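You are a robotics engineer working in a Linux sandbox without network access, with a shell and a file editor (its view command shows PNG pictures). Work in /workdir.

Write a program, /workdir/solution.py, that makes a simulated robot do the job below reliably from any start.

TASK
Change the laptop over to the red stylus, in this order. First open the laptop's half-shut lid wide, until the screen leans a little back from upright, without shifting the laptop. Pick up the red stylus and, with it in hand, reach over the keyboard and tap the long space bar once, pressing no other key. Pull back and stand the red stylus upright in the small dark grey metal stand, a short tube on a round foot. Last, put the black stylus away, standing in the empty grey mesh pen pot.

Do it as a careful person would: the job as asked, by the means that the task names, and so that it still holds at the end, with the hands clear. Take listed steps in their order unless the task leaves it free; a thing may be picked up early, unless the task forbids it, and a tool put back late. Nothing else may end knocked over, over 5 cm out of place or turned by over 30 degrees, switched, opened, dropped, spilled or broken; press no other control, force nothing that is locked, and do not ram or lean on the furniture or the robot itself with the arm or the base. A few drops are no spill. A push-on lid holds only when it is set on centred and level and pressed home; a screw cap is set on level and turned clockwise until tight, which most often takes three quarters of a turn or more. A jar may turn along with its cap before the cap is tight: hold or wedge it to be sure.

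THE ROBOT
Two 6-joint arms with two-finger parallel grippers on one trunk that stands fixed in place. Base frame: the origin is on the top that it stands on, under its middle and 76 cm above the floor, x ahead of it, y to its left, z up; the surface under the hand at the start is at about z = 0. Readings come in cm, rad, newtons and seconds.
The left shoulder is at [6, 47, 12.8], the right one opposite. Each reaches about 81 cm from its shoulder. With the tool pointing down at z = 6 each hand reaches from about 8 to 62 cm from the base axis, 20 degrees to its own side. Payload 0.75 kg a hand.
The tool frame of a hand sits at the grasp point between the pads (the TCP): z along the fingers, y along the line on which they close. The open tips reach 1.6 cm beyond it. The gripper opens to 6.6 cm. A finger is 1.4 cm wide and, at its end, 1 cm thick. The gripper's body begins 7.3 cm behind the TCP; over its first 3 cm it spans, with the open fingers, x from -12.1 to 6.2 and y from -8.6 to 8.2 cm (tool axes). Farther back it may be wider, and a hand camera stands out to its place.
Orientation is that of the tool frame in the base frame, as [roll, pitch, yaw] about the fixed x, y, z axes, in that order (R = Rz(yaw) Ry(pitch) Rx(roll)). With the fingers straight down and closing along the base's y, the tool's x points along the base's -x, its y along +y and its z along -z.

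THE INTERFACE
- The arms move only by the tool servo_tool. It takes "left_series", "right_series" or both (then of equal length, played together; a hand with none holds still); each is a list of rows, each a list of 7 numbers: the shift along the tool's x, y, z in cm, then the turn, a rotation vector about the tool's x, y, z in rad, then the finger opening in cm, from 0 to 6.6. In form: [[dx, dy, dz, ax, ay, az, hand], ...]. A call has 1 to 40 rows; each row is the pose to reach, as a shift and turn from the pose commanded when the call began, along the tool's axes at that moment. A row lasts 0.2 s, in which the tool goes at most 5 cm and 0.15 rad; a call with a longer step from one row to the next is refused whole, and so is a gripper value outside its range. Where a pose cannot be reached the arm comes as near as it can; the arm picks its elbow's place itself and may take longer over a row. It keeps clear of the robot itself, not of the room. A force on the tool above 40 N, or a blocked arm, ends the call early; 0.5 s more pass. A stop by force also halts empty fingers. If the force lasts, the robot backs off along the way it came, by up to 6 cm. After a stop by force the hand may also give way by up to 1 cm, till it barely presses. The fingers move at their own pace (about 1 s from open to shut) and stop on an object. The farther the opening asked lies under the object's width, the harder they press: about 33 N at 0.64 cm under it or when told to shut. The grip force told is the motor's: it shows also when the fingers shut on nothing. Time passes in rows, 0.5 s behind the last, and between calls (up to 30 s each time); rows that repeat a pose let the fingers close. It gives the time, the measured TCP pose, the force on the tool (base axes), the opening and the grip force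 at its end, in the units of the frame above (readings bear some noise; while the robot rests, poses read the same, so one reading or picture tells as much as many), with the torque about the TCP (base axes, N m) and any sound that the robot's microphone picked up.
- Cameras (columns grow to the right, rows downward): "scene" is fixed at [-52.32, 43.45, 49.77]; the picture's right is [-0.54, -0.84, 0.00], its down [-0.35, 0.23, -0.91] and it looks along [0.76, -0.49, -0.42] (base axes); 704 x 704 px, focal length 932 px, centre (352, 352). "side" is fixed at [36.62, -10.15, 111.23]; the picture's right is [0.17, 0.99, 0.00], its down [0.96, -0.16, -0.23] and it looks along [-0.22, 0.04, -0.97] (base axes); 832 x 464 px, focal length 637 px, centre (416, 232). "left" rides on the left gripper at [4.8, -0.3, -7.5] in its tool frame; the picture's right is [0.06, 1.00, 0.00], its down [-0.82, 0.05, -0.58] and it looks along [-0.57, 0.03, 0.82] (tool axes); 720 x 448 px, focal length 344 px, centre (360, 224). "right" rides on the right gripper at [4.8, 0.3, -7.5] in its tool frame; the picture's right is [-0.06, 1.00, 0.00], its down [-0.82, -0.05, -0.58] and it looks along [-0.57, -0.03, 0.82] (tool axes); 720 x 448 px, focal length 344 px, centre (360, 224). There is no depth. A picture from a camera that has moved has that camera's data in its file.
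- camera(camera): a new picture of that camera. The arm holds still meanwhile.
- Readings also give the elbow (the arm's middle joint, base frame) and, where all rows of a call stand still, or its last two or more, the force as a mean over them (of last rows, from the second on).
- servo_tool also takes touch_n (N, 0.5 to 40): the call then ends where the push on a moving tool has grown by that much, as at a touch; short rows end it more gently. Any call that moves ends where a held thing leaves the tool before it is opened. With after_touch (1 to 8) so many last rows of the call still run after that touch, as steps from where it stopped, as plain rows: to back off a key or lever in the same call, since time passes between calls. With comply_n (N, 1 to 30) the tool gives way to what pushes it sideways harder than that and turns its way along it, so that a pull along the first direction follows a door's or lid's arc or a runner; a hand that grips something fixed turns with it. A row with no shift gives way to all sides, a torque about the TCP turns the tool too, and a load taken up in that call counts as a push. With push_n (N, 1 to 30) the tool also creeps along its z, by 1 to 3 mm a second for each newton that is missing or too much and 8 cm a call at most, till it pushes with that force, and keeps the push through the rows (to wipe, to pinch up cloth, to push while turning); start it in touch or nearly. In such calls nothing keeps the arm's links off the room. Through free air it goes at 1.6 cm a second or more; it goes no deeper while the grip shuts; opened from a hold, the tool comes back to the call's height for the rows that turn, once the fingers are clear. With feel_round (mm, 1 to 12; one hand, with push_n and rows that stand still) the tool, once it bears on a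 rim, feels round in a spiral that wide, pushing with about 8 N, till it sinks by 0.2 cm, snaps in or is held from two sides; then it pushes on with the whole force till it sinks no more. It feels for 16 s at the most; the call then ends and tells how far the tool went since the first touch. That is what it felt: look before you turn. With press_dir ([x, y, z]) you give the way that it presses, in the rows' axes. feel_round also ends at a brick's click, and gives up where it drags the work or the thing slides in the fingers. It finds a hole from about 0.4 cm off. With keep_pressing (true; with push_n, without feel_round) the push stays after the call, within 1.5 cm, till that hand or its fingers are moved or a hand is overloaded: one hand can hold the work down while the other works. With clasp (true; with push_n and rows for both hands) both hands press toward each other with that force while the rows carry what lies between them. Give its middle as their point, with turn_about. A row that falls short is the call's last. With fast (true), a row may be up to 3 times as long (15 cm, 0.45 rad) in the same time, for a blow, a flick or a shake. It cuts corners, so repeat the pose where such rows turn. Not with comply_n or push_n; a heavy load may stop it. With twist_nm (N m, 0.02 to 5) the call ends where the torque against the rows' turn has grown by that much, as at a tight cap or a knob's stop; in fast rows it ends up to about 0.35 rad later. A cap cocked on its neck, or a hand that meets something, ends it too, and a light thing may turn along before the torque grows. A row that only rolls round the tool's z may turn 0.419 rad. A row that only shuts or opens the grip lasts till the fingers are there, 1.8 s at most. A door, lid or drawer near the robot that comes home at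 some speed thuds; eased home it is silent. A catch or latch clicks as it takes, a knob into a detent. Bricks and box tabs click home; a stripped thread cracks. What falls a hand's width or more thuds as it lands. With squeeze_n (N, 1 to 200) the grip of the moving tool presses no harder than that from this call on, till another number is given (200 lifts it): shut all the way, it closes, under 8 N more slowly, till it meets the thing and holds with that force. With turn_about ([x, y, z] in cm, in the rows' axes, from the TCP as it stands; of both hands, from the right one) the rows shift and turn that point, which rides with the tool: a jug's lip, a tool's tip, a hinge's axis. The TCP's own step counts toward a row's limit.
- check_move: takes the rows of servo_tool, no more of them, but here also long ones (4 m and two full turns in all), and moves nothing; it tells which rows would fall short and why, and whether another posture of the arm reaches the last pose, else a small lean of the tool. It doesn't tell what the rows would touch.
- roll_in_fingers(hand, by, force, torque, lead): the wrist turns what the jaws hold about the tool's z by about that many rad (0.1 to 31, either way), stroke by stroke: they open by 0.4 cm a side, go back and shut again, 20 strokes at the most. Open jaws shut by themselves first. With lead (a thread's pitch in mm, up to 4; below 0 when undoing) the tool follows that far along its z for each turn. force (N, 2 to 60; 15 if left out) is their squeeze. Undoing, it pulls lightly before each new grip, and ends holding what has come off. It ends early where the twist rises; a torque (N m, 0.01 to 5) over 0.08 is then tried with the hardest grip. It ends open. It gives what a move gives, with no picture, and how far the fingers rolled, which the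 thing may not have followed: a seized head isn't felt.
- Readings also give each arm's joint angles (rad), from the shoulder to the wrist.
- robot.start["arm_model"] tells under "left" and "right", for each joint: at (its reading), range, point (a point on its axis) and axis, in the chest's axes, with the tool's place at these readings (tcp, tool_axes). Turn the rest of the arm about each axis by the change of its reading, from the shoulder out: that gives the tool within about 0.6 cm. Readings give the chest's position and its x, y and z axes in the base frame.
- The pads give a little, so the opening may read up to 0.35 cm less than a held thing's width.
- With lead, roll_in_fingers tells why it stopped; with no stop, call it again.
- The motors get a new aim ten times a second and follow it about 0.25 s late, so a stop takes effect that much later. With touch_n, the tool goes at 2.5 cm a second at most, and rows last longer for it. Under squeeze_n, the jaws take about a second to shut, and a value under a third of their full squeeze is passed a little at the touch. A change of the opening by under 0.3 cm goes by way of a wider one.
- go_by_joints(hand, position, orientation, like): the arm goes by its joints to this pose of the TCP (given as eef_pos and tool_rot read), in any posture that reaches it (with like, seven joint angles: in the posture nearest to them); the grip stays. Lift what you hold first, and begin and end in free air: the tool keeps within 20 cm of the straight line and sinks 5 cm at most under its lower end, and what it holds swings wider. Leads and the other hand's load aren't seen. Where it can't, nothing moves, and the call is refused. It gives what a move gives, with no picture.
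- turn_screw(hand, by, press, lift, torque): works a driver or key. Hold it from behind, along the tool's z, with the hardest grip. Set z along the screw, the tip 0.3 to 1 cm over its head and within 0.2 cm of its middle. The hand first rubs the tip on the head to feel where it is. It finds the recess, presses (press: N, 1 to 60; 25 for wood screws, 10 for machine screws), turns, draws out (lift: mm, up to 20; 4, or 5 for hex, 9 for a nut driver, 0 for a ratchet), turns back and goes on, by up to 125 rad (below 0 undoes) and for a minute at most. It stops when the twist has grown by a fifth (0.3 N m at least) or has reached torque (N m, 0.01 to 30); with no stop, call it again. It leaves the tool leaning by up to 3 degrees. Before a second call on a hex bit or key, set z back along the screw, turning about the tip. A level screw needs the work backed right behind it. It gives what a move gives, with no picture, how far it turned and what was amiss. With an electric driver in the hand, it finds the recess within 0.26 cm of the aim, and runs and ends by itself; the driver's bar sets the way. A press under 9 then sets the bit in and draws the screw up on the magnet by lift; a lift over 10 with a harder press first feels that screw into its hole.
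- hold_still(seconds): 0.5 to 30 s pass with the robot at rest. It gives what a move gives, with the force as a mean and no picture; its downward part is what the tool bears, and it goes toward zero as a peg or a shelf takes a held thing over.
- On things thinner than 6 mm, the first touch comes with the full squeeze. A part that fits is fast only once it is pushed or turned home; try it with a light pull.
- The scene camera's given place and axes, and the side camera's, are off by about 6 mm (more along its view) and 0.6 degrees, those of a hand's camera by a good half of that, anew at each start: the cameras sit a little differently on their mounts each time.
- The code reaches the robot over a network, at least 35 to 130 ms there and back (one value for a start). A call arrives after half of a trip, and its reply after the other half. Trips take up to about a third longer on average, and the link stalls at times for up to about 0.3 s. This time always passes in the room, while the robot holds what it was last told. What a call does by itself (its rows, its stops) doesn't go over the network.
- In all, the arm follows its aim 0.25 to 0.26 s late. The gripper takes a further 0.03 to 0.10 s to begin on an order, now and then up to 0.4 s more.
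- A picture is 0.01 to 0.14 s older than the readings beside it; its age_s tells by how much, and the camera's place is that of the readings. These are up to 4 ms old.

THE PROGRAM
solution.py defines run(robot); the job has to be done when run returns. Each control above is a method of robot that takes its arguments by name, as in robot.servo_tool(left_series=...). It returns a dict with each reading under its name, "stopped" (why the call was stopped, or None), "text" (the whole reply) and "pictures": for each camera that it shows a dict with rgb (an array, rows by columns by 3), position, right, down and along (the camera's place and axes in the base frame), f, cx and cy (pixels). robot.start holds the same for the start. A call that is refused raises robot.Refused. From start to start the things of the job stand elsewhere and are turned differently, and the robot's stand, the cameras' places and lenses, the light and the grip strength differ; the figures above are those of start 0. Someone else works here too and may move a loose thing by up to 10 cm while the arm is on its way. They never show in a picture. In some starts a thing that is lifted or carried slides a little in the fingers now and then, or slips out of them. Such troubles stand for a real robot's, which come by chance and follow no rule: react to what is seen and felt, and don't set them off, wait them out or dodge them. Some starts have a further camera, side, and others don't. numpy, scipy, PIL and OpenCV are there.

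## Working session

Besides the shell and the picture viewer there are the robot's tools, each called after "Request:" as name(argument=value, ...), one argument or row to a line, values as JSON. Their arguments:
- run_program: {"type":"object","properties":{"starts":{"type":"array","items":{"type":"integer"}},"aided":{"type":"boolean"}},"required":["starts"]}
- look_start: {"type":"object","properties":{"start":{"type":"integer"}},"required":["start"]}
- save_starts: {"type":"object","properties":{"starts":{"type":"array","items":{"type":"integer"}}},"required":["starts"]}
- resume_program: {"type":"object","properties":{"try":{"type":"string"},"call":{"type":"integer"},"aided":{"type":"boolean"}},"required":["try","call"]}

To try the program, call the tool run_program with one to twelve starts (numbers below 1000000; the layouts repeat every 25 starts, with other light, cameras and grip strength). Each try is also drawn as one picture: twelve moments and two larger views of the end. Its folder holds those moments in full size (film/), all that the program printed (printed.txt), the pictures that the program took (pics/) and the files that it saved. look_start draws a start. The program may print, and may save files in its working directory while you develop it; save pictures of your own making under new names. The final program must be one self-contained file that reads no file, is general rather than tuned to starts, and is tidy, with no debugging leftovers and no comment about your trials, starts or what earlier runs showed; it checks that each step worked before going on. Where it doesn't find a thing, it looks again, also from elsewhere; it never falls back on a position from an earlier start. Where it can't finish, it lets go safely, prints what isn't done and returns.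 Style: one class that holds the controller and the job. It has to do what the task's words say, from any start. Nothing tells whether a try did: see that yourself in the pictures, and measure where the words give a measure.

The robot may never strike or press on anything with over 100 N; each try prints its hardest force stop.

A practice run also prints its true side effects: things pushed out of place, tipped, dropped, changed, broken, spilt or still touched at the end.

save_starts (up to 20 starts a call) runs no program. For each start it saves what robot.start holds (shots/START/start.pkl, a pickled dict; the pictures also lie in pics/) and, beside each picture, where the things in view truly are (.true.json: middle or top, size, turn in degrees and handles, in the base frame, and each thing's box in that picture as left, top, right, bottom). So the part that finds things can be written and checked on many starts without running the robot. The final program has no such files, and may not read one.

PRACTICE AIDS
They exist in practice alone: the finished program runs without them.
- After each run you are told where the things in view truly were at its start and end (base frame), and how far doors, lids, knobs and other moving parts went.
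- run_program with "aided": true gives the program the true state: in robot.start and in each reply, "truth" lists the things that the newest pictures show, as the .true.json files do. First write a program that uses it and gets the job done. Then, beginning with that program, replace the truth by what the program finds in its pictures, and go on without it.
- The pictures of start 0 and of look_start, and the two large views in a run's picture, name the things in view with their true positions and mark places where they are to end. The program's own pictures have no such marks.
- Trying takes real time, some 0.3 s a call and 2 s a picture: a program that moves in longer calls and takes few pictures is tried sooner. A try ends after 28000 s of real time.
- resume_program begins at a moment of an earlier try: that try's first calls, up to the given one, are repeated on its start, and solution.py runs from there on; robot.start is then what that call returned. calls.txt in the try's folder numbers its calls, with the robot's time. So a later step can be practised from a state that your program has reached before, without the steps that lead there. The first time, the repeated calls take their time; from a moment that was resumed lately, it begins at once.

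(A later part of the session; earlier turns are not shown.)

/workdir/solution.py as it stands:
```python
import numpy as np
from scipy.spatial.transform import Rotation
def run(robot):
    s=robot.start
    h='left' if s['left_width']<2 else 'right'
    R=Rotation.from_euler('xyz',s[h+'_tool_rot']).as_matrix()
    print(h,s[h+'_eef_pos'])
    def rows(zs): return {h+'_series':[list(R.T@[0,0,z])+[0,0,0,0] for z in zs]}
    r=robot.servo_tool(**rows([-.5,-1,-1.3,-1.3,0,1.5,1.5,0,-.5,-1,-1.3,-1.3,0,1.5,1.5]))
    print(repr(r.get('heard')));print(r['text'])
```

```bash
cd /workdir; cat src/40_job.py; cat dev/t_log.py dev/common.py
```

```text
    # ------------------------------------------------------------------ ways to do each step

    def lid_paths(self, first, last, heading, pitch, side):
        """Shut fingers go under the lid's top edge, push it along its arc from one angle to another and draw back."""
        laptop = self.place["laptop"]
        rot = tool_pose(np.zeros(3), laptop[2] + heading, np.pi / 2 - pitch)[..., :3, :3]
        poses = []
        for angle in np.r_[first - 0.09, np.linspace(first - 0.03, last, 13)]:
            lid = lid_pose(laptop, angle)
            lead = (FINGER_END @ np.swapaxes(rot, -1, -2) @ lid[:3, 2]).max(-1) - rot @ FINGER_END.mean(0) @ lid[:3, 2]
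            spot = carry(lid, (LID - 2.2) * X + np.outer(side, Y) + np.outer(LID_FACE - lead, Z))
            poses.append(frame(rot, spot - rot @ FINGER_END.mean(0)))
        back = -rot[..., 2]
        return np.stack([shifted(poses[0], 6 * back)] + poses + [shifted(poses[-1], 6 * back)], 1)

    @staticmethod
    def table_paths(places, held):
        """From where the hand's camera shows a place, down to where the held stylus lies there, and up again."""
        tool = lying_stylus(places) @ np.linalg.inv(held)
        tool = shifted(tool, np.maximum(-carry(tool, FINGER_END)[..., 2].min(-1), 0)[..., None] * Z)
        eye = shifted(tool, 8 * Z - 13.5 * tool[..., :3, 2] * [1, 1, 0])
        return np.stack([eye, shifted(tool, 3 * Z), tool, shifted(tool, 7 * Z)], -3)

    @staticmethod
    def upright_paths(tip, over, heading, dip, side, held):
        """From where the hand's camera shows the goal beside the stylus, to a height over it, down and back out."""
        tool = stylus_pose(tip, heading, dip) @ np.linalg.inv(held)
        above = shifted(tool, (over - tip[..., 2:]) * Z)
        sight = np.einsum("nij,nj->ni", tool[:, :3, :3], SIGHT * (1 + np.outer(side - 1, Y)))
        to_goal = tip * [1, 1, 0] + over / 2 * Z - carry(above, CAMERA[None])[:, 0] - 3 * Z
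        eye = shifted(above, 3 * Z + to_goal - sight * to_goal[:, 2:] / np.minimum(sight[:, 2:], -0.3))
        return np.stack([eye, shifted(above, 2 * Z), above, tool, shifted(tool, -7 * tool[..., :3, 2])], -3)

    def tap_ways(self, held):
        """Paths for a held stylus, how each is liked, and what stylus and fingers may touch; the two below likewise."""
        heading, dip = choices(HEADINGS, np.radians([90, 80, 70]))
        bar = carry(lying(self.place["laptop"]), SPACE_BAR[None])
        paths = self.upright_paths(bar, bar[0, 2] + 1.5, heading, dip, 0 * dip, held)
        return paths, -0.8 * abs(dip - np.radians(80)), ("laptop", "table")

    def stand_ways(self, held):
        heading, side, depth = choices(HEADINGS, [-1, 1], [1.2, 1.7, 2.2])
        tip = np.r_[self.place["stand"], 0] + np.outer(depth, Z)
        paths = self.upright_paths(tip, STAND_HEIGHT + 1, heading, np.full_like(depth, np.pi / 2), side, held)
        return paths, -0.15 * depth, ("stand", "table")

    def pot_ways(self, held):
        heading, dip, ahead, depth = choices(HEADINGS[::2], np.radians([80, 70, 60]), [-1, 0, 1], [0.9, 1.7, 2.6, 3.6])
        tip = np.r_[self.place["pot"], 0] + (turn(Z, heading) @ X) * ahead[:, None] + np.outer(depth, Z)
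        return self.upright_paths(tip, POT_HEIGHT + 1.5, heading, dip, 1 + 0 * dip, held), -0.3 * depth, ("table",)

    def way_worth(self, hand, ways, held, margin=0.4):
        """The worth of each of the ways to use a held stylus; none serves if its tip points away from the camera's view."""
        paths, liking, touching = ways(held)
        return liking + (self.rate(hand, paths, LOOSE, held, touching, margin) if held[0, 0] < 0 else -np.inf)

    def grasp_worth(self, name, places, uses):
        """For each hand and grasp: its worth at each place of a stylus, higher for each use that it serves in turn."""
        for hand, (tilt, behind, backward) in itertools.product(HANDS, GRASPS):
            held = grasp(tilt, behind, backward)
            worth = self.rate(hand, self.table_paths(places, held), AJAR, None, ("table", name))
            worth -= 0.01 * abs(tilt - 30) + 0.2 * backward + 8 * (behind > CLIP)
            for ways in uses if np.isfinite(worth).any() else ():
                best = self.way_worth(hand, ways, held, margin=0.6).max()
                if best == -np.inf:
                    break
                worth += 3 + best
            yield worth, hand, held

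    # ------------------------------------------------------------------ handling a stylus

    def withdraw(self):
        """Takes the hand back out of where it was working."""
        if self.way_out:
            (hand, pose), self.way_out = self.way_out, None
            self.glide(hand, pose)

    def still_there(self, name, views):
        """Finds a thing anew in fresh views; if it has left its place, draws back, finds it wherever it is and says no."""
        before = self.place[name]
        found = self.find(name, views, before)
        change = (lying(self.place[name]) - lying(before))[:3]
        if found and np.linalg.norm(change[:, 3]) < 2 and abs(change[:, :3]).max() < 0.2:
            return True
        self.withdraw()
        self.search(name)
        return False

    def pick(self, name, uses):
        """Takes up a stylus, unless it has been moved meanwhile."""
        place = self.place[name]
        plan = self.approach([(worth[0], hand, self.table_paths(place, held), held)
                              for worth, hand, held in self.grasp_worth(name, place[None], uses)])
        if plan is None:
            raise RuntimeError(f"no hand can take the {WORDS[name]}")
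        _, hand, _, held = plan
        self.grip(hand, WIDE)
        if not self.still_there(name, [self.look(hand)]):
            return
        _, above, _, up = self.table_paths(self.place[name], held)
        self.way_out, self.opening[hand] = (hand, up), AJAR
        self.glide(hand, above)
        if not self.still_there(name, [self.look(hand)]):
            return
        if not self.settle(hand, self.table_paths(self.place[name], held)[2], PAD, (0.3, 0.3, 0.15), free=False):
            raise RuntimeError(f"the fingers didn't get down to the {WORDS[name]}")
        self.grip(hand, 0)
        if not 0.5 < self.state[hand + "_width"] < 1.6:
            self.grip(hand, AJAR)
            self.missing = name
            raise RuntimeError(f"the fingers missed the {WORDS[name]}")
        self.held[hand], self.carried = held, name
        del self.place[name]
        self.withdraw()
        self.measure_held(self.look(hand))

    def lay(self, hand, uses):
        """Lays the held stylus on a clear part of the table from which it can be taken for its uses."""
        name, held = self.carried, self.held[hand]
        places = choices(np.arange(10, 35, 4), np.arange(-32, 33, 4), HEADINGS[::3]).T
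        spine = carry(lying(places, BARREL), np.outer(np.linspace(-0.5, 0.5, 5), STYLUS * X))
        room = np.min([self.fixed_distance(spine), *self.thing_distances(spine).values()], (0, 2))
        places, room = places[room > 2.5], room[room > 2.5]
        worth = self.rate(hand, self.table_paths(places, held), AJAR, held, ("table",)) + 0.1 * np.minimum(room, 7)
        places, worth = places[worth > worth.max() - 0.6], worth[worth > worth.max() - 0.6]
        if len(places):
            worth += np.max([onward for onward, _, _ in self.grasp_worth(name, places, uses)], 0)
        plan = self.approach(list(zip(worth, itertools.repeat(hand), self.table_paths(places, held), places)))
        if plan is None:
            raise RuntimeError(f"there is no place to lay the {WORDS[name]}")
        self.measure_held(self.look(hand))
        _, above, down, up = self.table_paths(plan[3], self.held[hand])
        self.way_out = hand, up
        self.glide(hand, above)
        self.settle(hand, down, PAD, (1, 1, 0.2), free=False)
        self.grip(hand, AJAR)
        self.unload(hand)
        self.withdraw()

    def take(self, name, *uses):
        """Gets a stylus into a hand that can do the first of the uses, by way of the table if need be."""
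        for _ in range(10):
            hand = next((hand for hand in HANDS if self.held[hand] is not None), None)
            if hand is None:
                self.pick(name, uses)
            elif self.carried == name and self.way_worth(hand, uses[0], self.held[hand]).max() > -np.inf:
                return hand
            else:
                self.lay(hand, uses if self.carried == name else ())
        raise RuntimeError(f"the {WORDS[name]} can't be held in a way that serves")

    def line_up(self, hand, goal, ways):
        """Brings the held stylus over its goal, looking at both on the way; gives the last three poses of its path.

        Gives None if the goal has been moved or the path doesn't serve any more, and False if the stylus must be taken anew.
        """
        held = self.held[hand]
        plan = self.approach(list(zip(self.way_worth(hand, ways, held), itertools.repeat(hand), ways(held)[0], itertools.count())))
        if plan is None:
            return False
        for within in (0.4, 0.4 if goal == "pot" else 0.12):
            view = self.look(hand)
            if not self.measure_held(view):
                return False
            if not self.still_there(goal, [view]):
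                return None
            paths, _, touching = ways(self.held[hand])
            path = paths[plan[3]]
            if self.rate(hand, path[None, 1:], LOOSE, self.held[hand], touching, margin=0.1)[0] < 0:
                return None
            if not self.way_out:
                self.glide(hand, path[1])
            self.way_out = hand, path[1]
            if not self.settle(hand, path[2], self.held[hand][:3, 3], (within, within, 0.3)):
                return None
        return path[2:]

    def bring(self, name, goal, ways, *later):
        """Takes a stylus and lines it up over its goal. Gives the hand and its poses: over the goal, at it, and out."""
        for _ in range(5):
            hand = self.take(name, ways, *later)
            poses = self.line_up(hand, goal, ways)
            if isinstance(poses, np.ndarray):
                return hand, poses
            self.withdraw()
            if poses is False:
                self.lay(hand, (ways, *later))
        raise RuntimeError(f"the {WORDS[name]} can't be brought to the {WORDS[goal]}")

    def stow(self, name, holder, ways):
        """Lowers a stylus into a holder, lets go of it and sees that it stands there."""
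        hand, (above, down, out) = self.bring(name, holder, ways)
        tip = self.held[hand][:3, 3]
        for share in np.linspace(0, 1, 5)[1:]:
            pose = above + share * (down - above)
            if not self.glide(hand, pose, step=0.4, free=False) or self.miss(hand, pose, tip)[2] < -0.55:
                raise RuntimeError(f"the {WORDS[name]} didn't go into the {WORDS[holder]}")
        self.grip(hand, LOOSE if holder == "pot" else AJAR)
        self.unload(hand)
        self.stowed[name], self.way_out = holder, (hand, out)
        self.withdraw()
        self.grip(hand, WIDE)
        views = [self.look(hand)]
        for _ in range(3):
            if self.stands_in(name, holder, views[-1:]):
                return
            views += self.look_anew(np.r_[self.place[holder], 7], 24, views)
        del self.stowed[name]
        self.missing = name
        raise RuntimeError(f"the {WORDS[name]} isn't seen to stand in the {WORDS[holder]}")

    # ------------------------------------------------------------------ the steps

    def find_things(self):
        views = self.survey()
        lacking = [WORDS[name] for name in WORDS if not self.find(name, views) and name not in self.place]
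        if lacking or not self.measure_lid(views, "|shade|"):
            raise RuntimeError("the pictures don't show the " + " and the ".join(lacking or ["lid"]))
        self.map_clutter(views)

    def push_lid(self):
        """Pushes the lid up along its arc with shut fingers."""
        first, options = self.lid, choices(np.radians([0, -15, 15, -30, 30]), np.radians([8, 2]), [0, -4, 4])
        paths, liking = self.lid_paths(first, OPEN, *options), -0.1 * abs(options[0]) - 0.005 * abs(options[2])
        self.lid = OPEN
        plans = [plan for hand in HANDS
                 for plan in zip(self.rate(hand, paths, 0, None, ("lid",)) + liking, itertools.repeat(hand), paths)]
        self.lid = first
        plan = self.approach(plans)
        if plan is None:
            raise RuntimeError("no hand can reach the lid")
        _, hand, path = plan
        self.grip(hand, 0)
        self.look(hand)
        self.settle(hand, path[0], PAD, (0.3, 0.3, 0.3))
        for part, angle in zip(np.array_split(path[1:-1], 4), np.linspace(first, OPEN, 5)[1:]):
            self.way_out = hand, shifted(part[-1], -6 * part[-1, :3, 2])
            if not self.glide(hand, *part, step=1.0, free=False):
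                self.way_out = hand, shifted(self.tool(hand), -6 * part[-1, :3, 2])
                break
            self.lid = angle
        self.withdraw()

    def open_lid(self):
        """Opens the lid, then measures its angle from the side."""
        if self.lid < OPEN_ENOUGH:
            self.push_lid()
        hand = max(HANDS, key=lambda hand: abs(self.joints[hand] - PARKED).max())
        mirror, views = np.sign(self.shoulder[hand][1]), []
        side = lying(self.place["laptop"]) @ frame(pos=(HINGE[0] + 1, 12 * mirror, 8))
        for swing in (0.3, 0.7):
            wanted = side[:3, :3] @ unit(np.array([swing, -mirror, -0.9]))
            views += self.look_at(side[:3, 3], 30, lambda sights: 5 * sights @ wanted, [hand])
        if not self.measure_lid(views, "shade") or self.lid < OPEN_ENOUGH:
            raise RuntimeError("the lid isn't seen to be wide open")

    def tap_space_bar(self):
        """One short stroke down and up; a deeper one follows only if the key wasn't heard."""
        for depth in (0.65, 0.95, 1.25):
            if self.tapped:
                break
            hand, (above, down, _) = self.bring("red", "laptop", self.tap_ways, self.stand_ways)
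            try:
                self.glide(hand, shifted(down, -depth * Z), above, step=(0.45, 2.5), free=False)
            finally:
                self.tapped = "click" in str(self.state["heard"])
            self.withdraw()
        if not self.tapped:
            raise RuntimeError("the space bar wasn't heard")

    def recover(self):
        """Gets clear after a mishap and finds again what has gone astray."""
        self.withdraw()
        if self.missing:
            self.search(self.missing)

    def let_go(self):
        """Lays down what is still held and takes both hands out of the way."""
        self.missing = None
        for hand in HANDS:
            for action in (self.withdraw, lambda: self.held[hand] is None or self.lay(hand, ()), lambda: self.park(hand)):
                try:
                    action()
                except (RuntimeError, self.robot.Refused) as trouble:
                    print(f"While clearing up: {trouble}.")

    def run(self):
        steps = {"find the things": self.find_things,
                 "open the lid": self.open_lid,
                 "tap the space bar": self.tap_space_bar,
                 "stand the red stylus in the stand": lambda: self.stow("red", "stand", self.stand_ways),
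                 "put the black stylus in the pen pot": lambda: self.stow("black", "pot", self.pot_ways)}
        while steps and self.mishaps < 7:
            words, step = next(iter(steps.items()))
            try:
                self.recover()
                step()
                del steps[words]
                self.mishaps = 0
            except (RuntimeError, self.robot.Refused) as trouble:
                print(f"Trying to {words}: {trouble}.")
                self.mishaps += 1
        self.let_go()
        print("Not done: " + "; ".join(steps) + "." if steps else "All steps are done.")


def run(robot):
    StylusJob(robot).run()


def run(robot):
    import sys,traceback
    job=StylusJob(robot);V=[];f=open('log.txt','w');depth=[0];t0=time.time()
    def L(*a): print('%4.0f'%job.state.get('clock',0),' '*depth[0],*a,file=f,flush=True)
    def short(a):
        if isinstance(a,str): return a
        if isinstance(a,(bool,np.bool_)) or a is None: return str(a)
        if callable(a): return getattr(a,'__name__','f')
        if isinstance(a,(float,np.floating)): return '%.2f'%a
        if isinstance(a,np.ndarray) and a.size<=6: return str(a)
        if isinstance(a,list) and a and isinstance(a[0],dict): return 'v'+','.join(str(x.get('n','')) for x in a[:4])
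        if isinstance(a,dict): return 'v%s'%a.get('n','')
        return '.'
    def wrap(name,post=None,pre=True,obj=job):
        fn=getattr(obj,name)
        def w(*a,**k):
            if pre: L(name,*map(short,a))
            depth[0]+=1
            try: r=fn(*a,**k)
            except Exception as e:
                depth[0]-=1
                if not getattr(e,'seen',0): e.seen=1;L('!!',name,repr(e)[:300])
                raise
            depth[0]-=1
            if post:
                m=post(r,*a,**k)
                if m is not None: L(m) if m[0]=='#' else L(name,*map(short,a),'->',m)
            return r
        setattr(obj,name,w)
    def looked(v,h):
        v['n']=len(V);v['tag']='%d %s'%(len(V),sys._getframe(2).f_code.co_name);v['place']=dict(job.place);v['lid']=job.lid;V.append(v)
    wrap('look',looked,False)
    for n in('survey','open_lid','push_lid','pick','lay','bring','stow','search','let_go','tap_space_bar'): wrap(n)
    fits=[];fit=job.fit
    def fit2(*a,**k):
        r=fit(*a,**k);fits.append(r);return r
    job.fit=fit2
    def q():
        r=[round(float(x[1]),2) for x in sorted(fits,key=lambda x:-x[1])[:2]];fits.clear();return r
    def pl(n):
        p=job.place.get(n)
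        return None if p is None else p*[1,1,57.3][:len(p)]
    wrap('find',lambda r,n,*a:f'{r} {pl(n)} {q()}',False)
    wrap('measure_lid',lambda r,*a:f'{r} {np.degrees(job.lid or 0):.1f} {q()}',False)
    def heldtxt(H):
        return 'tip %s dir %s'%(H[:3,3],H[:3,0])
    wrap('measure_held',lambda r,v:f'{r} '+(f'{job.dbg[0]*[1,1,1,57,57]} q{job.found:.2f}' if hasattr(job,'dbg') and v['held'][0,0]<0 else heldtxt(v['held'])),False)
    wrap('stands_in',lambda r,*a:f'{r} {getattr(job,"found","")}',False)
    wrap('settle',lambda r,h,p,pt,w,**k:None if r else f'FAILED {job.miss(h,p,pt)}',False)
    def glided(r,h,*poses,**k):
        who=[sys._getframe(i).f_code.co_name for i in range(2,5)]
        if who[0] in('stow','tap_space_bar') or who[0]=='settle':
            pt=PAD if job.held[h] is None else job.held[h][:3,3]
            return f"#{who[0]} {who[2] if who[0]=='settle' else ''} miss {job.miss(h,poses[-1],pt)} F {np.round(job.state[h+'_ft_force'])} lag {np.round(1000*(job.joints[h]-job.aim[h]))}"
    wrap('glide',glided,False)
    wrap('travel',lambda r,*a:None if r else 'NO WAY',False)
    wrap('calibrate',lambda r:'%.4f'%r,False)
    wrap('grip',lambda r,h,o:'w %.2f'%job.state[h+'_width'] if o==0 else None,False)
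    def planned(r,plans):
        who=sys._getframe(2).f_code.co_name
        if who=='look_at' and r is not None: return None
        if r is None: return who+' NONE of %d'%sum(np.isfinite(p[0]) for p in plans)
        s='%s %.2f/%.2f %s'%(who,r[0],max(p[0] for p in plans),r[1])
        if who=='pick': s+=' '+heldtxt(r[3])
        elif len(r)>3: s+=' '+str(r[3])
        return s
    wrap('approach',planned,False)
    def noted(_,r):
        if r.get('stopped') or r.get('heard'): return f"stopped {r.get('stopped')} heard {r.get('heard')} by {[sys._getframe(k).f_code.co_name for k in range(3,9)]}"
    wrap('note',noted,False)
    class R:
        def __getattr__(s,n):
            a=getattr(robot,n)
            if n not in('go_by_joints','servo_tool','check_move'): return a
            def c(**k):
                try: r=a(**k)
                except robot.Refused as e: L('REFUSED',n,str(e)[:200]);raise
                if n=='check_move' and 'no clear posture' in r['text']: L('check',r['text'][:120])
                return r
            return c
    job.robot=R()
    try: job.run()
    except Exception: L(traceback.format_exc());raise
    finally:
        L('real %.0f'%(time.time()-t0));dump(job,'steps.pkl',V)


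import pickle,time
np.set_printoptions(precision=2,suppress=True,linewidth=170)
def dump(job, name='views.pkl', views=None):
    pickle.dump(dict(start={k:v for k,v in job.robot.start.items() if k!='pictures'},errors=job.errors,mount=job.mount,
        place=job.place,clutter=job.clutter,slack=job.more_slack,aim=job.aim,lid=job.lid,
        views=[{k:v[k] for k in ('hand','q','width','held','rgb','lens','read','tag','truth','place','lid') if k in v} for v in (job.views if views is None else views)]),open(name,'wb'))
```

Request:
resume_program(
  try="018_start65",
  call=130,
)

```text
start 65: the program ran to its end; ended at 185 s after 1 calls; force stops 0; side effects: spare stylus is still touched; picture: runs/019_start65/film.png
truly, at the start (base frame, cm): laptop lid middle [42.2, 10.2, 7.8], turned to 35.0 degrees (shut 0.0, open 105.0); stylus middle [8.6, 6.5, 0.5], turned 72.0 degrees; space bar middle [39.5, 12.3, 1.1], slid to -0.0 (shut 0.0, open 0.1); stylus stand top [19.7, -8.1, 0.8], turned 145.0 degrees; stylus middle [8.9, 19.9, 0.5], turned -115.0 degrees; pens top [44.8, -18.9, 0.4], turned -140.0 degrees; mug middle [33.0, -46.0, 5.3], turned 115.0 degrees; coaster middle [33.8, -47.6, 0.3], turned -90.0 degrees; fn key middle [38.8, 19.9, 1.1], slid to -0.0 (shut 0.0, open 0.1); left ctrl key middle [38.6, 22.3, 1.1], slid to -0.0 (shut 0.0, open 0.1); left alt key middle [39.0, 18.0, 1.1], slid to -0.0 (shut 0.0, open 0.1); teaspoon middle [35.0, -55.5, 0.7], turned -6.0 degrees; trackpad middle [33.5, 9.4, 0.8], slid to -0.0 (shut 0.0, open 0.1); left shift key middle [40.6, 21.8, 1.1], slid to -0.0 (shut 0.0, open 0.1); letter z key middle [40.9, 18.7, 1.1], slid to -0.0 (shut 0.0, open 0.1); letter x key middle [41.0, 16.8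, 1.1], slid to -0.0 (shut 0.0, open 0.1)
truly, at the end (base frame, cm): laptop lid middle [54.3, 11.3, 11.6], turned to 104.6 degrees (shut 0.0, open 105.0); stylus middle [39.6, 11.6, 9.7], turned -75.0 degrees; space bar middle [39.5, 12.3, 1.1], slid to -0.0 (shut 0.0, open 0.1); stylus stand top [19.7, -8.1, 0.8], turned 145.0 degrees; stylus middle [8.9, 19.9, 0.5], turned -115.0 degrees; pens top [44.8, -18.9, 0.4], turned -140.0 degrees; letter v key middle [41.4, 13.0, 1.1], slid to -0.0 (shut 0.0, open 0.1); letter b key middle [41.5, 11.1, 1.1], slid to -0.0 (shut 0.0, open 0.1); letter c key middle [41.2, 14.9, 1.1], slid to -0.0 (shut 0.0, open 0.1); letter g key middle [43.4, 12.2, 1.2], slid to -0.0 (shut 0.0, open 0.1); letter f key middle [43.2, 14.1, 1.2], slid to -0.0 (shut 0.0, open 0.1); letter n key middle [41.7, 9.2, 1.1], slid to -0.0 (shut 0.0, open 0.1); laptop middle [40.0, 10.0, 0.7], turned -85.0 degrees; letter x key middle [41.0, 16.8, 1.1], slid to -0.0 (shut 0.0, open 0.1); letter h key middle [43.5, 10.3, 1.2], slid to -0.0 (shut 0.0, open 0.1); letter d key middle [43.0, 16.0, 1.2], slid to -0.0 (shut 0.0, open 0.1)
truly, parts that move: laptop lid turns from 0 (shut) to 105 (open) degrees: 35 at the start, 35 to 104.6 on the way, 104.6 at the end; space bar slides from 0 (shut) to 1 (open) mm: -0 at the start, -0 to -0 on the way, -0 at the end; fn key slides from 0 (shut) to 1 (open) mm: -0 at the start, -0 to -0 on the way, -0 at the end; left ctrl key slides from 0 (shut) to 1 (open) mm: -0 at the start, -0 to -0 on the way, -0 at the end; left alt key slides from 0 (shut) to 1 (open) mm: -0 at the start, -0 to -0 on the way, -0 at the end; trackpad slides from 0 (shut) to 1 (open) mm: -0 at the start, -0 to -0 on the way, -0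 at the end; left shift key slides from 0 (shut) to 1 (open) mm: -0 at the start, -0 to -0 on the way, -0 at the end; letter z key slides from 0 (shut) to 1 (open) mm: -0 at the start, -0 to -0 on the way, -0 at the end
left [39.38, 12.22, 9.87]
None
clock: 185.2
left_eef_pos: [39.18, 12.43, 10.72]
left_tool_rot: [3.129, -0.874, -1.426]
left_ft_force: [-1.1, -1.3, -7.6]
left_torque: [0.05, -0.22, 0.35]
left_width: 0.83
left_grasp_force: 25.6
left_joint angles: [0.555, 0.215, 0.0, 1.972, 1.185, 0.696, 1.403]
left_elbow: [16.46, 40.46, 41.13]
right_eef_pos: [29.8, -47.15, 33.17]
right_tool_rot: [-3.14, 0.012, 3.14]
right_ft_force: [0.3, -1.2, -0.1]
right_torque: [-0.01, 0.0, -0.01]
right_width: 6.61
right_grasp_force: 0.1
right_joint angles: [-0.005, -0.349, 0.0, 1.576, -0.002, 1.904, -0.005]
right_elbow: [1.14, -47.25, 42.8]
left joints allow a turn about the tool's z of: [4.363, -1.571]
chest position: [0.01, 0.0, 12.79]
chest axes: [[1.0, 0.0, 0.0], [0.0, 1.0, 0.0], [0.0, 0.0, 1.0]]
```

```bash
cd /workdir; sed -i 's/rows(\[.*\]))/rows([-.5,-1,-1.5,-2,-2,-2,0,1.5,1.5,0,-.5,-1,-1.5,-2,-2,-2,0,1.5,1.5]))/' solution.py; tail -3 solution.py; grep -n -i "" runs/018_start65/calls.txt | sed -n 126,142p | cut -c1-260
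```

```text
    def rows(zs): return {h+'_series':[list(R.T@[0,0,z])+[0,0,0,0] for z in zs]}
    r=robot.servo_tool(**rows([-.5,-1,-1.5,-2,-2,-2,0,1.5,1.5,0,-.5,-1,-1.5,-2,-2,-2,0,1.5,1.5]))
    print(repr(r.get('heard')));print(r['text'])
126:126 178.8 s hold_still
127:127 178.9 s camera
128:128 180.6 s servo_tool
129:129 181.6 s servo_tool
130:130 182.4 s servo_tool
131:131 183.8 s servo_tool
132:132 184.7 s servo_tool
133:133 185.7 s servo_tool
134:134 186.7 s servo_tool
135:135 187.6 s servo_tool
136:136 188.4 s servo_tool
137:137 189.2 s servo_tool
138:138 190.4 s servo_tool
139:139 191.4 s servo_tool
```

Request:
resume_program(
  try="018_start65",
  call=130,
)

```text
start 65: the program ran to its end; ended at 186 s after 1 calls; force stops 0; side effects: spare stylus is still touched; picture: runs/020_start65/film.png
truly, at the start (base frame, cm): laptop lid middle [42.2, 10.2, 7.8], turned to 35.0 degrees (shut 0.0, open 105.0); stylus middle [8.6, 6.5, 0.5], turned 72.0 degrees; space bar middle [39.5, 12.3, 1.1], slid to -0.0 (shut 0.0, open 0.1); stylus stand top [19.7, -8.1, 0.8], turned 145.0 degrees; stylus middle [8.9, 19.9, 0.5], turned -115.0 degrees; pens top [44.8, -18.9, 0.4], turned -140.0 degrees; mug middle [33.0, -46.0, 5.3], turned 115.0 degrees; coaster middle [33.8, -47.6, 0.3], turned -90.0 degrees; fn key middle [38.8, 19.9, 1.1], slid to -0.0 (shut 0.0, open 0.1); left ctrl key middle [38.6, 22.3, 1.1], slid to -0.0 (shut 0.0, open 0.1); left alt key middle [39.0, 18.0, 1.1], slid to -0.0 (shut 0.0, open 0.1); teaspoon middle [35.0, -55.5, 0.7], turned -6.0 degrees; trackpad middle [33.5, 9.4, 0.8], slid to -0.0 (shut 0.0, open 0.1); left shift key middle [40.6, 21.8, 1.1], slid to -0.0 (shut 0.0, open 0.1); letter z key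 middle [40.9, 18.7, 1.1], slid to -0.0 (shut 0.0, open 0.1); letter x key middle [41.0, 16.8, 1.1], slid to -0.0 (shut 0.0, open 0.1)
truly, at the end (base frame, cm): laptop lid middle [54.3, 11.3, 11.6], turned to 104.6 degrees (shut 0.0, open 105.0); stylus middle [39.5, 11.6, 10.0], turned -75.0 degrees; space bar middle [39.5, 12.3, 1.1], slid to -0.0 (shut 0.0, open 0.1); stylus stand top [19.7, -8.1, 0.8], turned 145.0 degrees; stylus middle [8.9, 19.9, 0.5], turned -115.0 degrees; pens top [44.8, -18.9, 0.4], turned -140.0 degrees; letter v key middle [41.4, 13.0, 1.1], slid to -0.0 (shut 0.0, open 0.1); letter b key middle [41.5, 11.1, 1.1], slid to -0.0 (shut 0.0, open 0.1); letter c key middle [41.2, 14.9, 1.1], slid to -0.0 (shut 0.0, open 0.1); letter g key middle [43.4, 12.2, 1.2], slid to -0.0 (shut 0.0, open 0.1); letter f key middle [43.2, 14.1, 1.2], slid to -0.0 (shut 0.0, open 0.1); letter n key middle [41.7, 9.2, 1.1], slid to -0.0 (shut 0.0, open 0.1); laptop middle [40.0, 10.0, 0.7], turned -85.0 degrees; letter x key middle [41.0, 16.8, 1.1], slid to -0.0 (shut 0.0, open 0.1); letter h key middle [43.5, 10.3, 1.2], slid to -0.0 (shut 0.0, open 0.1); letter d key middle [43.0, 16.0, 1.2], slid to -0.0 (shut 0.0, open 0.1)
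truly, parts that move: laptop lid turns from 0 (shut) to 105 (open) degrees: 35 at the start, 35 to 104.6 on the way, 104.6 at the end; space bar slides from 0 (shut) to 1 (open) mm: -0 at the start, -0 to -0 on the way, -0 at the end; fn key slides from 0 (shut) to 1 (open) mm: -0 at the start, -0 to -0 on the way, -0 at the end; left ctrl key slides from 0 (shut) to 1 (open) mm: -0 at the start, -0 to -0 on the way, -0 at the end; left alt key slides from 0 (shut) to 1 (open) mm: -0 at the start, -0 to -0 on the way, -0 at the end; trackpad slides from 0 (shut) to 1 (open) mm: -0 at the start, -0 to -0 on the way, -0 at the end; left shift key slides from 0 (shut) to 1 (open) mm: -0 at the start, -0 to -0 on the way, -0 at the end; letter z key slides from 0 (shut) to 1 (open) mm: -0 at the start, -0 to -0 on the way, -0 at the end
left [39.38, 12.22, 9.87]
None
clock: 186.1
left_eef_pos: [39.02, 12.44, 11.01]
left_tool_rot: [3.131, -0.874, -1.424]
left_ft_force: [-0.6, -0.3, -7.7]
left_torque: [0.05, -0.22, 0.35]
left_width: 0.83
left_grasp_force: 25.6
left_joint angles: [0.559, 0.204, 0.0, 1.976, 1.178, 0.695, 1.415]
left_elbow: [16.16, 40.56, 41.23]
right_eef_pos: [29.8, -47.15, 33.17]
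right_tool_rot: [-3.14, 0.012, 3.14]
right_ft_force: [0.3, -1.2, -0.1]
right_torque: [-0.01, 0.0, -0.01]
right_width: 6.61
right_grasp_force: 0.1
right_joint angles: [-0.005, -0.349, 0.0, 1.576, -0.002, 1.904, -0.005]
right_elbow: [1.14, -47.25, 42.8]
left joints allow a turn about the tool's z of: [4.363, -1.571]
chest position: [0.01, 0.0, 12.79]
chest axes: [[1.0, 0.0, 0.0], [0.0, 1.0, 0.0], [0.0, 0.0, 1.0]]
```

```bash
cd /workdir; sed -i 's/rows(\[.*\]))/rows([-.7,-1.4,-2,-2.6,-2.9,-2.9,0,1.5,1.5,0,-.7,-1.4,-2,-2.6,-2.9,-2.9,0,1.5,1.5]))/' solution.py; tail -3 solution.py; grep -n "" runs/018_start65/log.txt | tail -30 | cut -c1-200
```

```text
    def rows(zs): return {h+'_series':[list(R.T@[0,0,z])+[0,0,0,0] for z in zs]}
    r=robot.servo_tool(**rows([-.7,-1.4,-2,-2.6,-2.9,-2.9,0,1.5,1.5,0,-.7,-1.4,-2,-2.6,-2.9,-2.9,0,1.5,1.5]))
    print(repr(r.get('heard')));print(r['text'])
6:  83  find stand v0,1,2,3 -> True [19.99 -8.31] [0.49, 0.14]
7:  83  find pot v0,1,2,3 -> True [ 45.06 -19.35] [0.66, 0.16]
8:  83  measure_lid v0,1,2,3 |shade| -> True 34.8 [0.14]
9:  83  open_lid
10:  83   push_lid
11: 122    approach . -> push_lid 1.00/1.00 left
12: 123    grip left . -> w 0.00
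13: 125     #settle push_lid miss [0.04 0.05 0.1 ] F [ 1. -8. -3.] lag [ -3.  21.  -2.   8. -10.  -4.]
14: 151   measure_lid v19,20 shade -> True 104.9 [0.28]
15: 151  tap_space_bar
16: 151   bring red laptop tap_ways stand_ways
17: 151    pick red .
18: 156     approach . -> pick 8.82/8.82 left tip [-5.3  0.   4.6] dir [-0.87  0.    0.5 ]
19: 157     find red v21 [9.33 6.43 4.39] -> True [  9.4    6.38 251.51] [0.8, 0.8]
20: 161     find red v22 [9.4  6.38 4.39] -> True [  9.35   6.34 251.28] [0.78, 0.78]
21: 163      #settle pick miss [-0.08  0.04  0.09] F [ 2.  0. 10.] lag [  4.   3.  -5. -13.   3.  18.]
22: 164     grip left . -> w 0.82
23: 167     measure_held v23 -> True [ 0.05  0.    0.01 -0.22  0.08] q0.53
24: 172    approach . -> line_up 1.00/1.00 left 31
25: 173    measure_held v24 -> True [ 0.04  0.02 -0.04 -0.36 -0.25] q0.44
26: 173    find laptop v24 [40.48  9.44  0.08] -> True [40.39  9.55  3.89] [0.76]
27: 178     #settle line_up miss [ 0.01 -0.03  0.15] F [ 3. -0.  4.] lag [-3.  4.  2.  0.  1. -6.]
28: 179    measure_held v25 -> True [ 0.06  0.01 -0.04 -0.11 -0.  ] q0.33
29: 179    find laptop v25 [40.39  9.55  0.07] -> True [40.39  9.66  3.75] [0.74]
30: 181     #settle line_up miss [ 0.   -0.26  0.21] F [ 5. -7. -7.] lag [-1. 37.  4.  0. -1. -3.]
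31: 182     #settle line_up miss [-0.21  0.06 -0.16] F [ 0. -1. -6.] lag [ -4.  38.   6. -15.   6.   9.]
32: 182     #settle line_up miss [-0.11  0.11 -0.14] F [12. -5. -5.] lag [-5. 37. -6. -7.  6.  1.]
33: 187    note v -> stopped None heard click by ['<genexpr>', 'play', 'glide', 'w', 'split_tap', 'w']
34: 188    note v -> stopped None heard click by ['<genexpr>', 'play', 'glide', 'w', 'split_tap', 'w']
35: 191   real 269
```

Request:
resume_program(
  try="018_start65",
  call=130,
)

```text
start 65: the program ran to its end; ended at 186 s after 1 calls; force stops 0; side effects: spare stylus is still touched; picture: runs/021_start65/film.png
truly, at the start (base frame, cm): laptop lid middle [42.2, 10.2, 7.8], turned to 35.0 degrees (shut 0.0, open 105.0); stylus middle [8.6, 6.5, 0.5], turned 72.0 degrees; space bar middle [39.5, 12.3, 1.1], slid to -0.0 (shut 0.0, open 0.1); stylus stand top [19.7, -8.1, 0.8], turned 145.0 degrees; stylus middle [8.9, 19.9, 0.5], turned -115.0 degrees; pens top [44.8, -18.9, 0.4], turned -140.0 degrees; mug middle [33.0, -46.0, 5.3], turned 115.0 degrees; coaster middle [33.8, -47.6, 0.3], turned -90.0 degrees; fn key middle [38.8, 19.9, 1.1], slid to -0.0 (shut 0.0, open 0.1); left ctrl key middle [38.6, 22.3, 1.1], slid to -0.0 (shut 0.0, open 0.1); left alt key middle [39.0, 18.0, 1.1], slid to -0.0 (shut 0.0, open 0.1); teaspoon middle [35.0, -55.5, 0.7], turned -6.0 degrees; trackpad middle [33.5, 9.4, 0.8], slid to -0.0 (shut 0.0, open 0.1); left shift key middle [40.6, 21.8, 1.1], slid to -0.0 (shut 0.0, open 0.1); letter z key middle [40.9, 18.7, 1.1], slid to -0.0 (shut 0.0, open 0.1); letter x key middle [41.0, 16.8, 1.1], slid to -0.0 (shut 0.0, open 0.1)
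truly, at the end (base frame, cm): laptop lid middle [54.3, 11.3, 11.6], turned to 104.6 degrees (shut 0.0, open 105.0); stylus middle [39.4, 11.6, 10.0], turned -75.0 degrees; space bar middle [39.5, 12.3, 1.1], slid to -0.0 (shut 0.0, open 0.1); stylus stand top [19.7, -8.1, 0.8], turned 145.0 degrees; stylus middle [8.9, 19.9, 0.5], turned -115.0 degrees; pens top [44.8, -18.9, 0.4], turned -140.0 degrees; letter v key middle [41.4, 13.0, 1.1], slid to -0.0 (shut 0.0, open 0.1); letter b key middle [41.5, 11.1, 1.1], slid to -0.0 (shut 0.0, open 0.1); letter c key middle [41.2, 14.9, 1.1], slid to -0.0 (shut 0.0, open 0.1); letter g key middle [43.4, 12.2, 1.2], slid to -0.0 (shut 0.0, open 0.1); letter f key middle [43.2, 14.1, 1.2], slid to -0.0 (shut 0.0, open 0.1); letter n key middle [41.7, 9.2, 1.1], slid to -0.0 (shut 0.0, open 0.1); laptop middle [40.0, 10.0, 0.7], turned -85.0 degrees; letter x key middle [41.0, 16.8, 1.1], slid to -0.0 (shut 0.0, open 0.1); letter h key middle [43.5, 10.3, 1.2], slid to -0.0 (shut 0.0, open 0.1); letter d key middle [43.0, 16.0, 1.2], slid to -0.0 (shut 0.0, open 0.1)
truly, parts that move: laptop lid turns from 0 (shut) to 105 (open) degrees: 35 at the start, 35 to 104.6 on the way, 104.6 at the end; space bar slides from 0 (shut) to 1 (open) mm: -0 at the start, -0 to -0 on the way, -0 at the end; fn key slides from 0 (shut) to 1 (open) mm: -0 at the start, -0 to -0 on the way, -0 at the end; left ctrl key slides from 0 (shut) to 1 (open) mm: -0 at the start, -0 to -0 on the way, -0 at the end; left alt key slides from 0 (shut) to 1 (open) mm: -0 at the start, -0 to -0 on the way, -0 at the end; trackpad slides from 0 (shut) to 1 (open) mm: -0 at the start, -0 to -0 on the way, -0 at the end; left shift key slides from 0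 (shut) to 1 (open) mm: -0 at the start, -0 to -0 on the way, -0 at the end; letter z key slides from 0 (shut) to 1 (open) mm: -0 at the start, -0 to -0 on the way, -0 at the end
left [39.38, 12.22, 9.87]
'click'
clock: 186.1
left_eef_pos: [38.97, 12.44, 11.02]
left_tool_rot: [3.131, -0.874, -1.424]
left_ft_force: [-0.6, -0.3, -7.7]
left_torque: [0.05, -0.22, 0.35]
left_width: 0.83
left_grasp_force: 25.6
left_joint angles: [0.559, 0.202, 0.0, 1.977, 1.178, 0.693, 1.415]
left_elbow: [16.16, 40.56, 41.23]
right_eef_pos: [29.8, -47.15, 33.17]
right_tool_rot: [-3.14, 0.012, 3.14]
right_ft_force: [0.3, -1.2, -0.1]
right_torque: [-0.01, 0.0, -0.01]
right_width: 6.61
right_grasp_force: 0.1
right_joint angles: [-0.005, -0.349, 0.0, 1.576, -0.002, 1.904, -0.005]
right_elbow: [1.14, -47.25, 42.8]
left joints allow a turn about the tool's z of: [4.363, -1.571]
chest position: [0.01, 0.0, 12.79]
chest axes: [[1.0, 0.0, 0.0], [0.0, 1.0, 0.0], [0.0, 0.0, 1.0]]
heard: click
```

```bash
cd /workdir; for d in runs/01[456]_*; do echo $d $(grep -c "#tap_space_bar" $d/log.txt) $(grep -c "heard click" $d/log.txt); done | column -c 160; sed -i 's/for depth in (0.65, 0.95, 1.25):/for depth in (0.75, 1.05, 1.35):/' src/40_job.py; ./build.sh dev/common.py dev/t_log.py; cat dev/scan.py; cat dev/brief.sh
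```

```text
# unusual events in logs: python3 dev/scan.py 015 016
import sys,glob,re,numpy as np
for pre in sys.argv[1:]:
  for f in sorted(glob.glob('/workdir/runs/%s*/log.txt'%pre)):
    out=[];L=open(f).read().split('\n');n=0
    for i,l in enumerate(L):
        l=re.sub(r' +',' ',l).replace('[ ','[').strip()
        m=re.search(r'measure_held v(\d+) -> (\w+) \[(.*?)\] q(\S+)',l)
        if m:
            c=np.array(m.group(3).split(),float)
            if abs(c[0])>.35 or abs(c[3])>2.5 or m.group(2)=='False' or float(m.group(4))<.3: out.append(l)
        m=re.search(r'find (\w+) v(\S+) \[(.*?)\] -> (\w+) \[(.*?)\] \[(.*?)[,\]]',l)
        if m:
            a,b=(np.array(m.group(k).split(),float) for k in(3,5))
            if m.group(4)=='False' or np.linalg.norm((a-b)[:2])>.8 or float(m.group(6))<.36: out.append(l)
        if re.search(r'!!|search|REFUSED|NO WAY|FAILED|NONE|Traceback|stopped stopped|stands_in.*False',l) or ('heard' in l and 'click' not in l): out.append(l[:170])
        if 'heard' in l and 'click' in l: n+=1
    st=re.findall(r'stands_in .*-> True (\d\.\d\d)','\n'.join(L))
    print('==',f.split('/')[-2],'clicks',n,'stow',*st,'lid',*re.findall(r'shade -> \w+ (\S+)','\n'.join(L)),'picks',sum(bool(re.search(r'^ *\d+ +pick ',l)) for l in L),L[-2].strip())
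    for l in out[:14]: print('   ',l)
    if len(out)>14: print('    ...',len(out))
#!/bin/bash
# prints the log without the routine lines
for d in "$@"; do echo "== $d"; grep -v -E "^ *[0-9]+ +(survey|open_lid|push_lid|tap_space_bar|let_go|bring .*)$|grip .* w 0.0|#" runs/$d/log.txt | sed -E 's/ +/ /g; s/\[ /[/g; s/ -> True//; s/ by \[.*//' ; donebash: column: command not found
```

```bash
cd /workdir; for d in runs/01[456]_*; do echo -n "$(basename $d):$(grep -c "#tap_space_bar" $d/log.txt)/$(grep -c "heard click" $d/log.txt) "; done
```

```text
014_start0:0/1 014_start17:0/1 014_start2:0/1 014_start9:0/1 015_start33:0/1 015_start36:0/1 015_start37:0/1 015_start38:0/1 015_start45:0/1 015_start47:0/1 015_start49:0/1 015_start51:0/1 016_start37:1/1 016_start38:1/1 016_start47:1/1 
```

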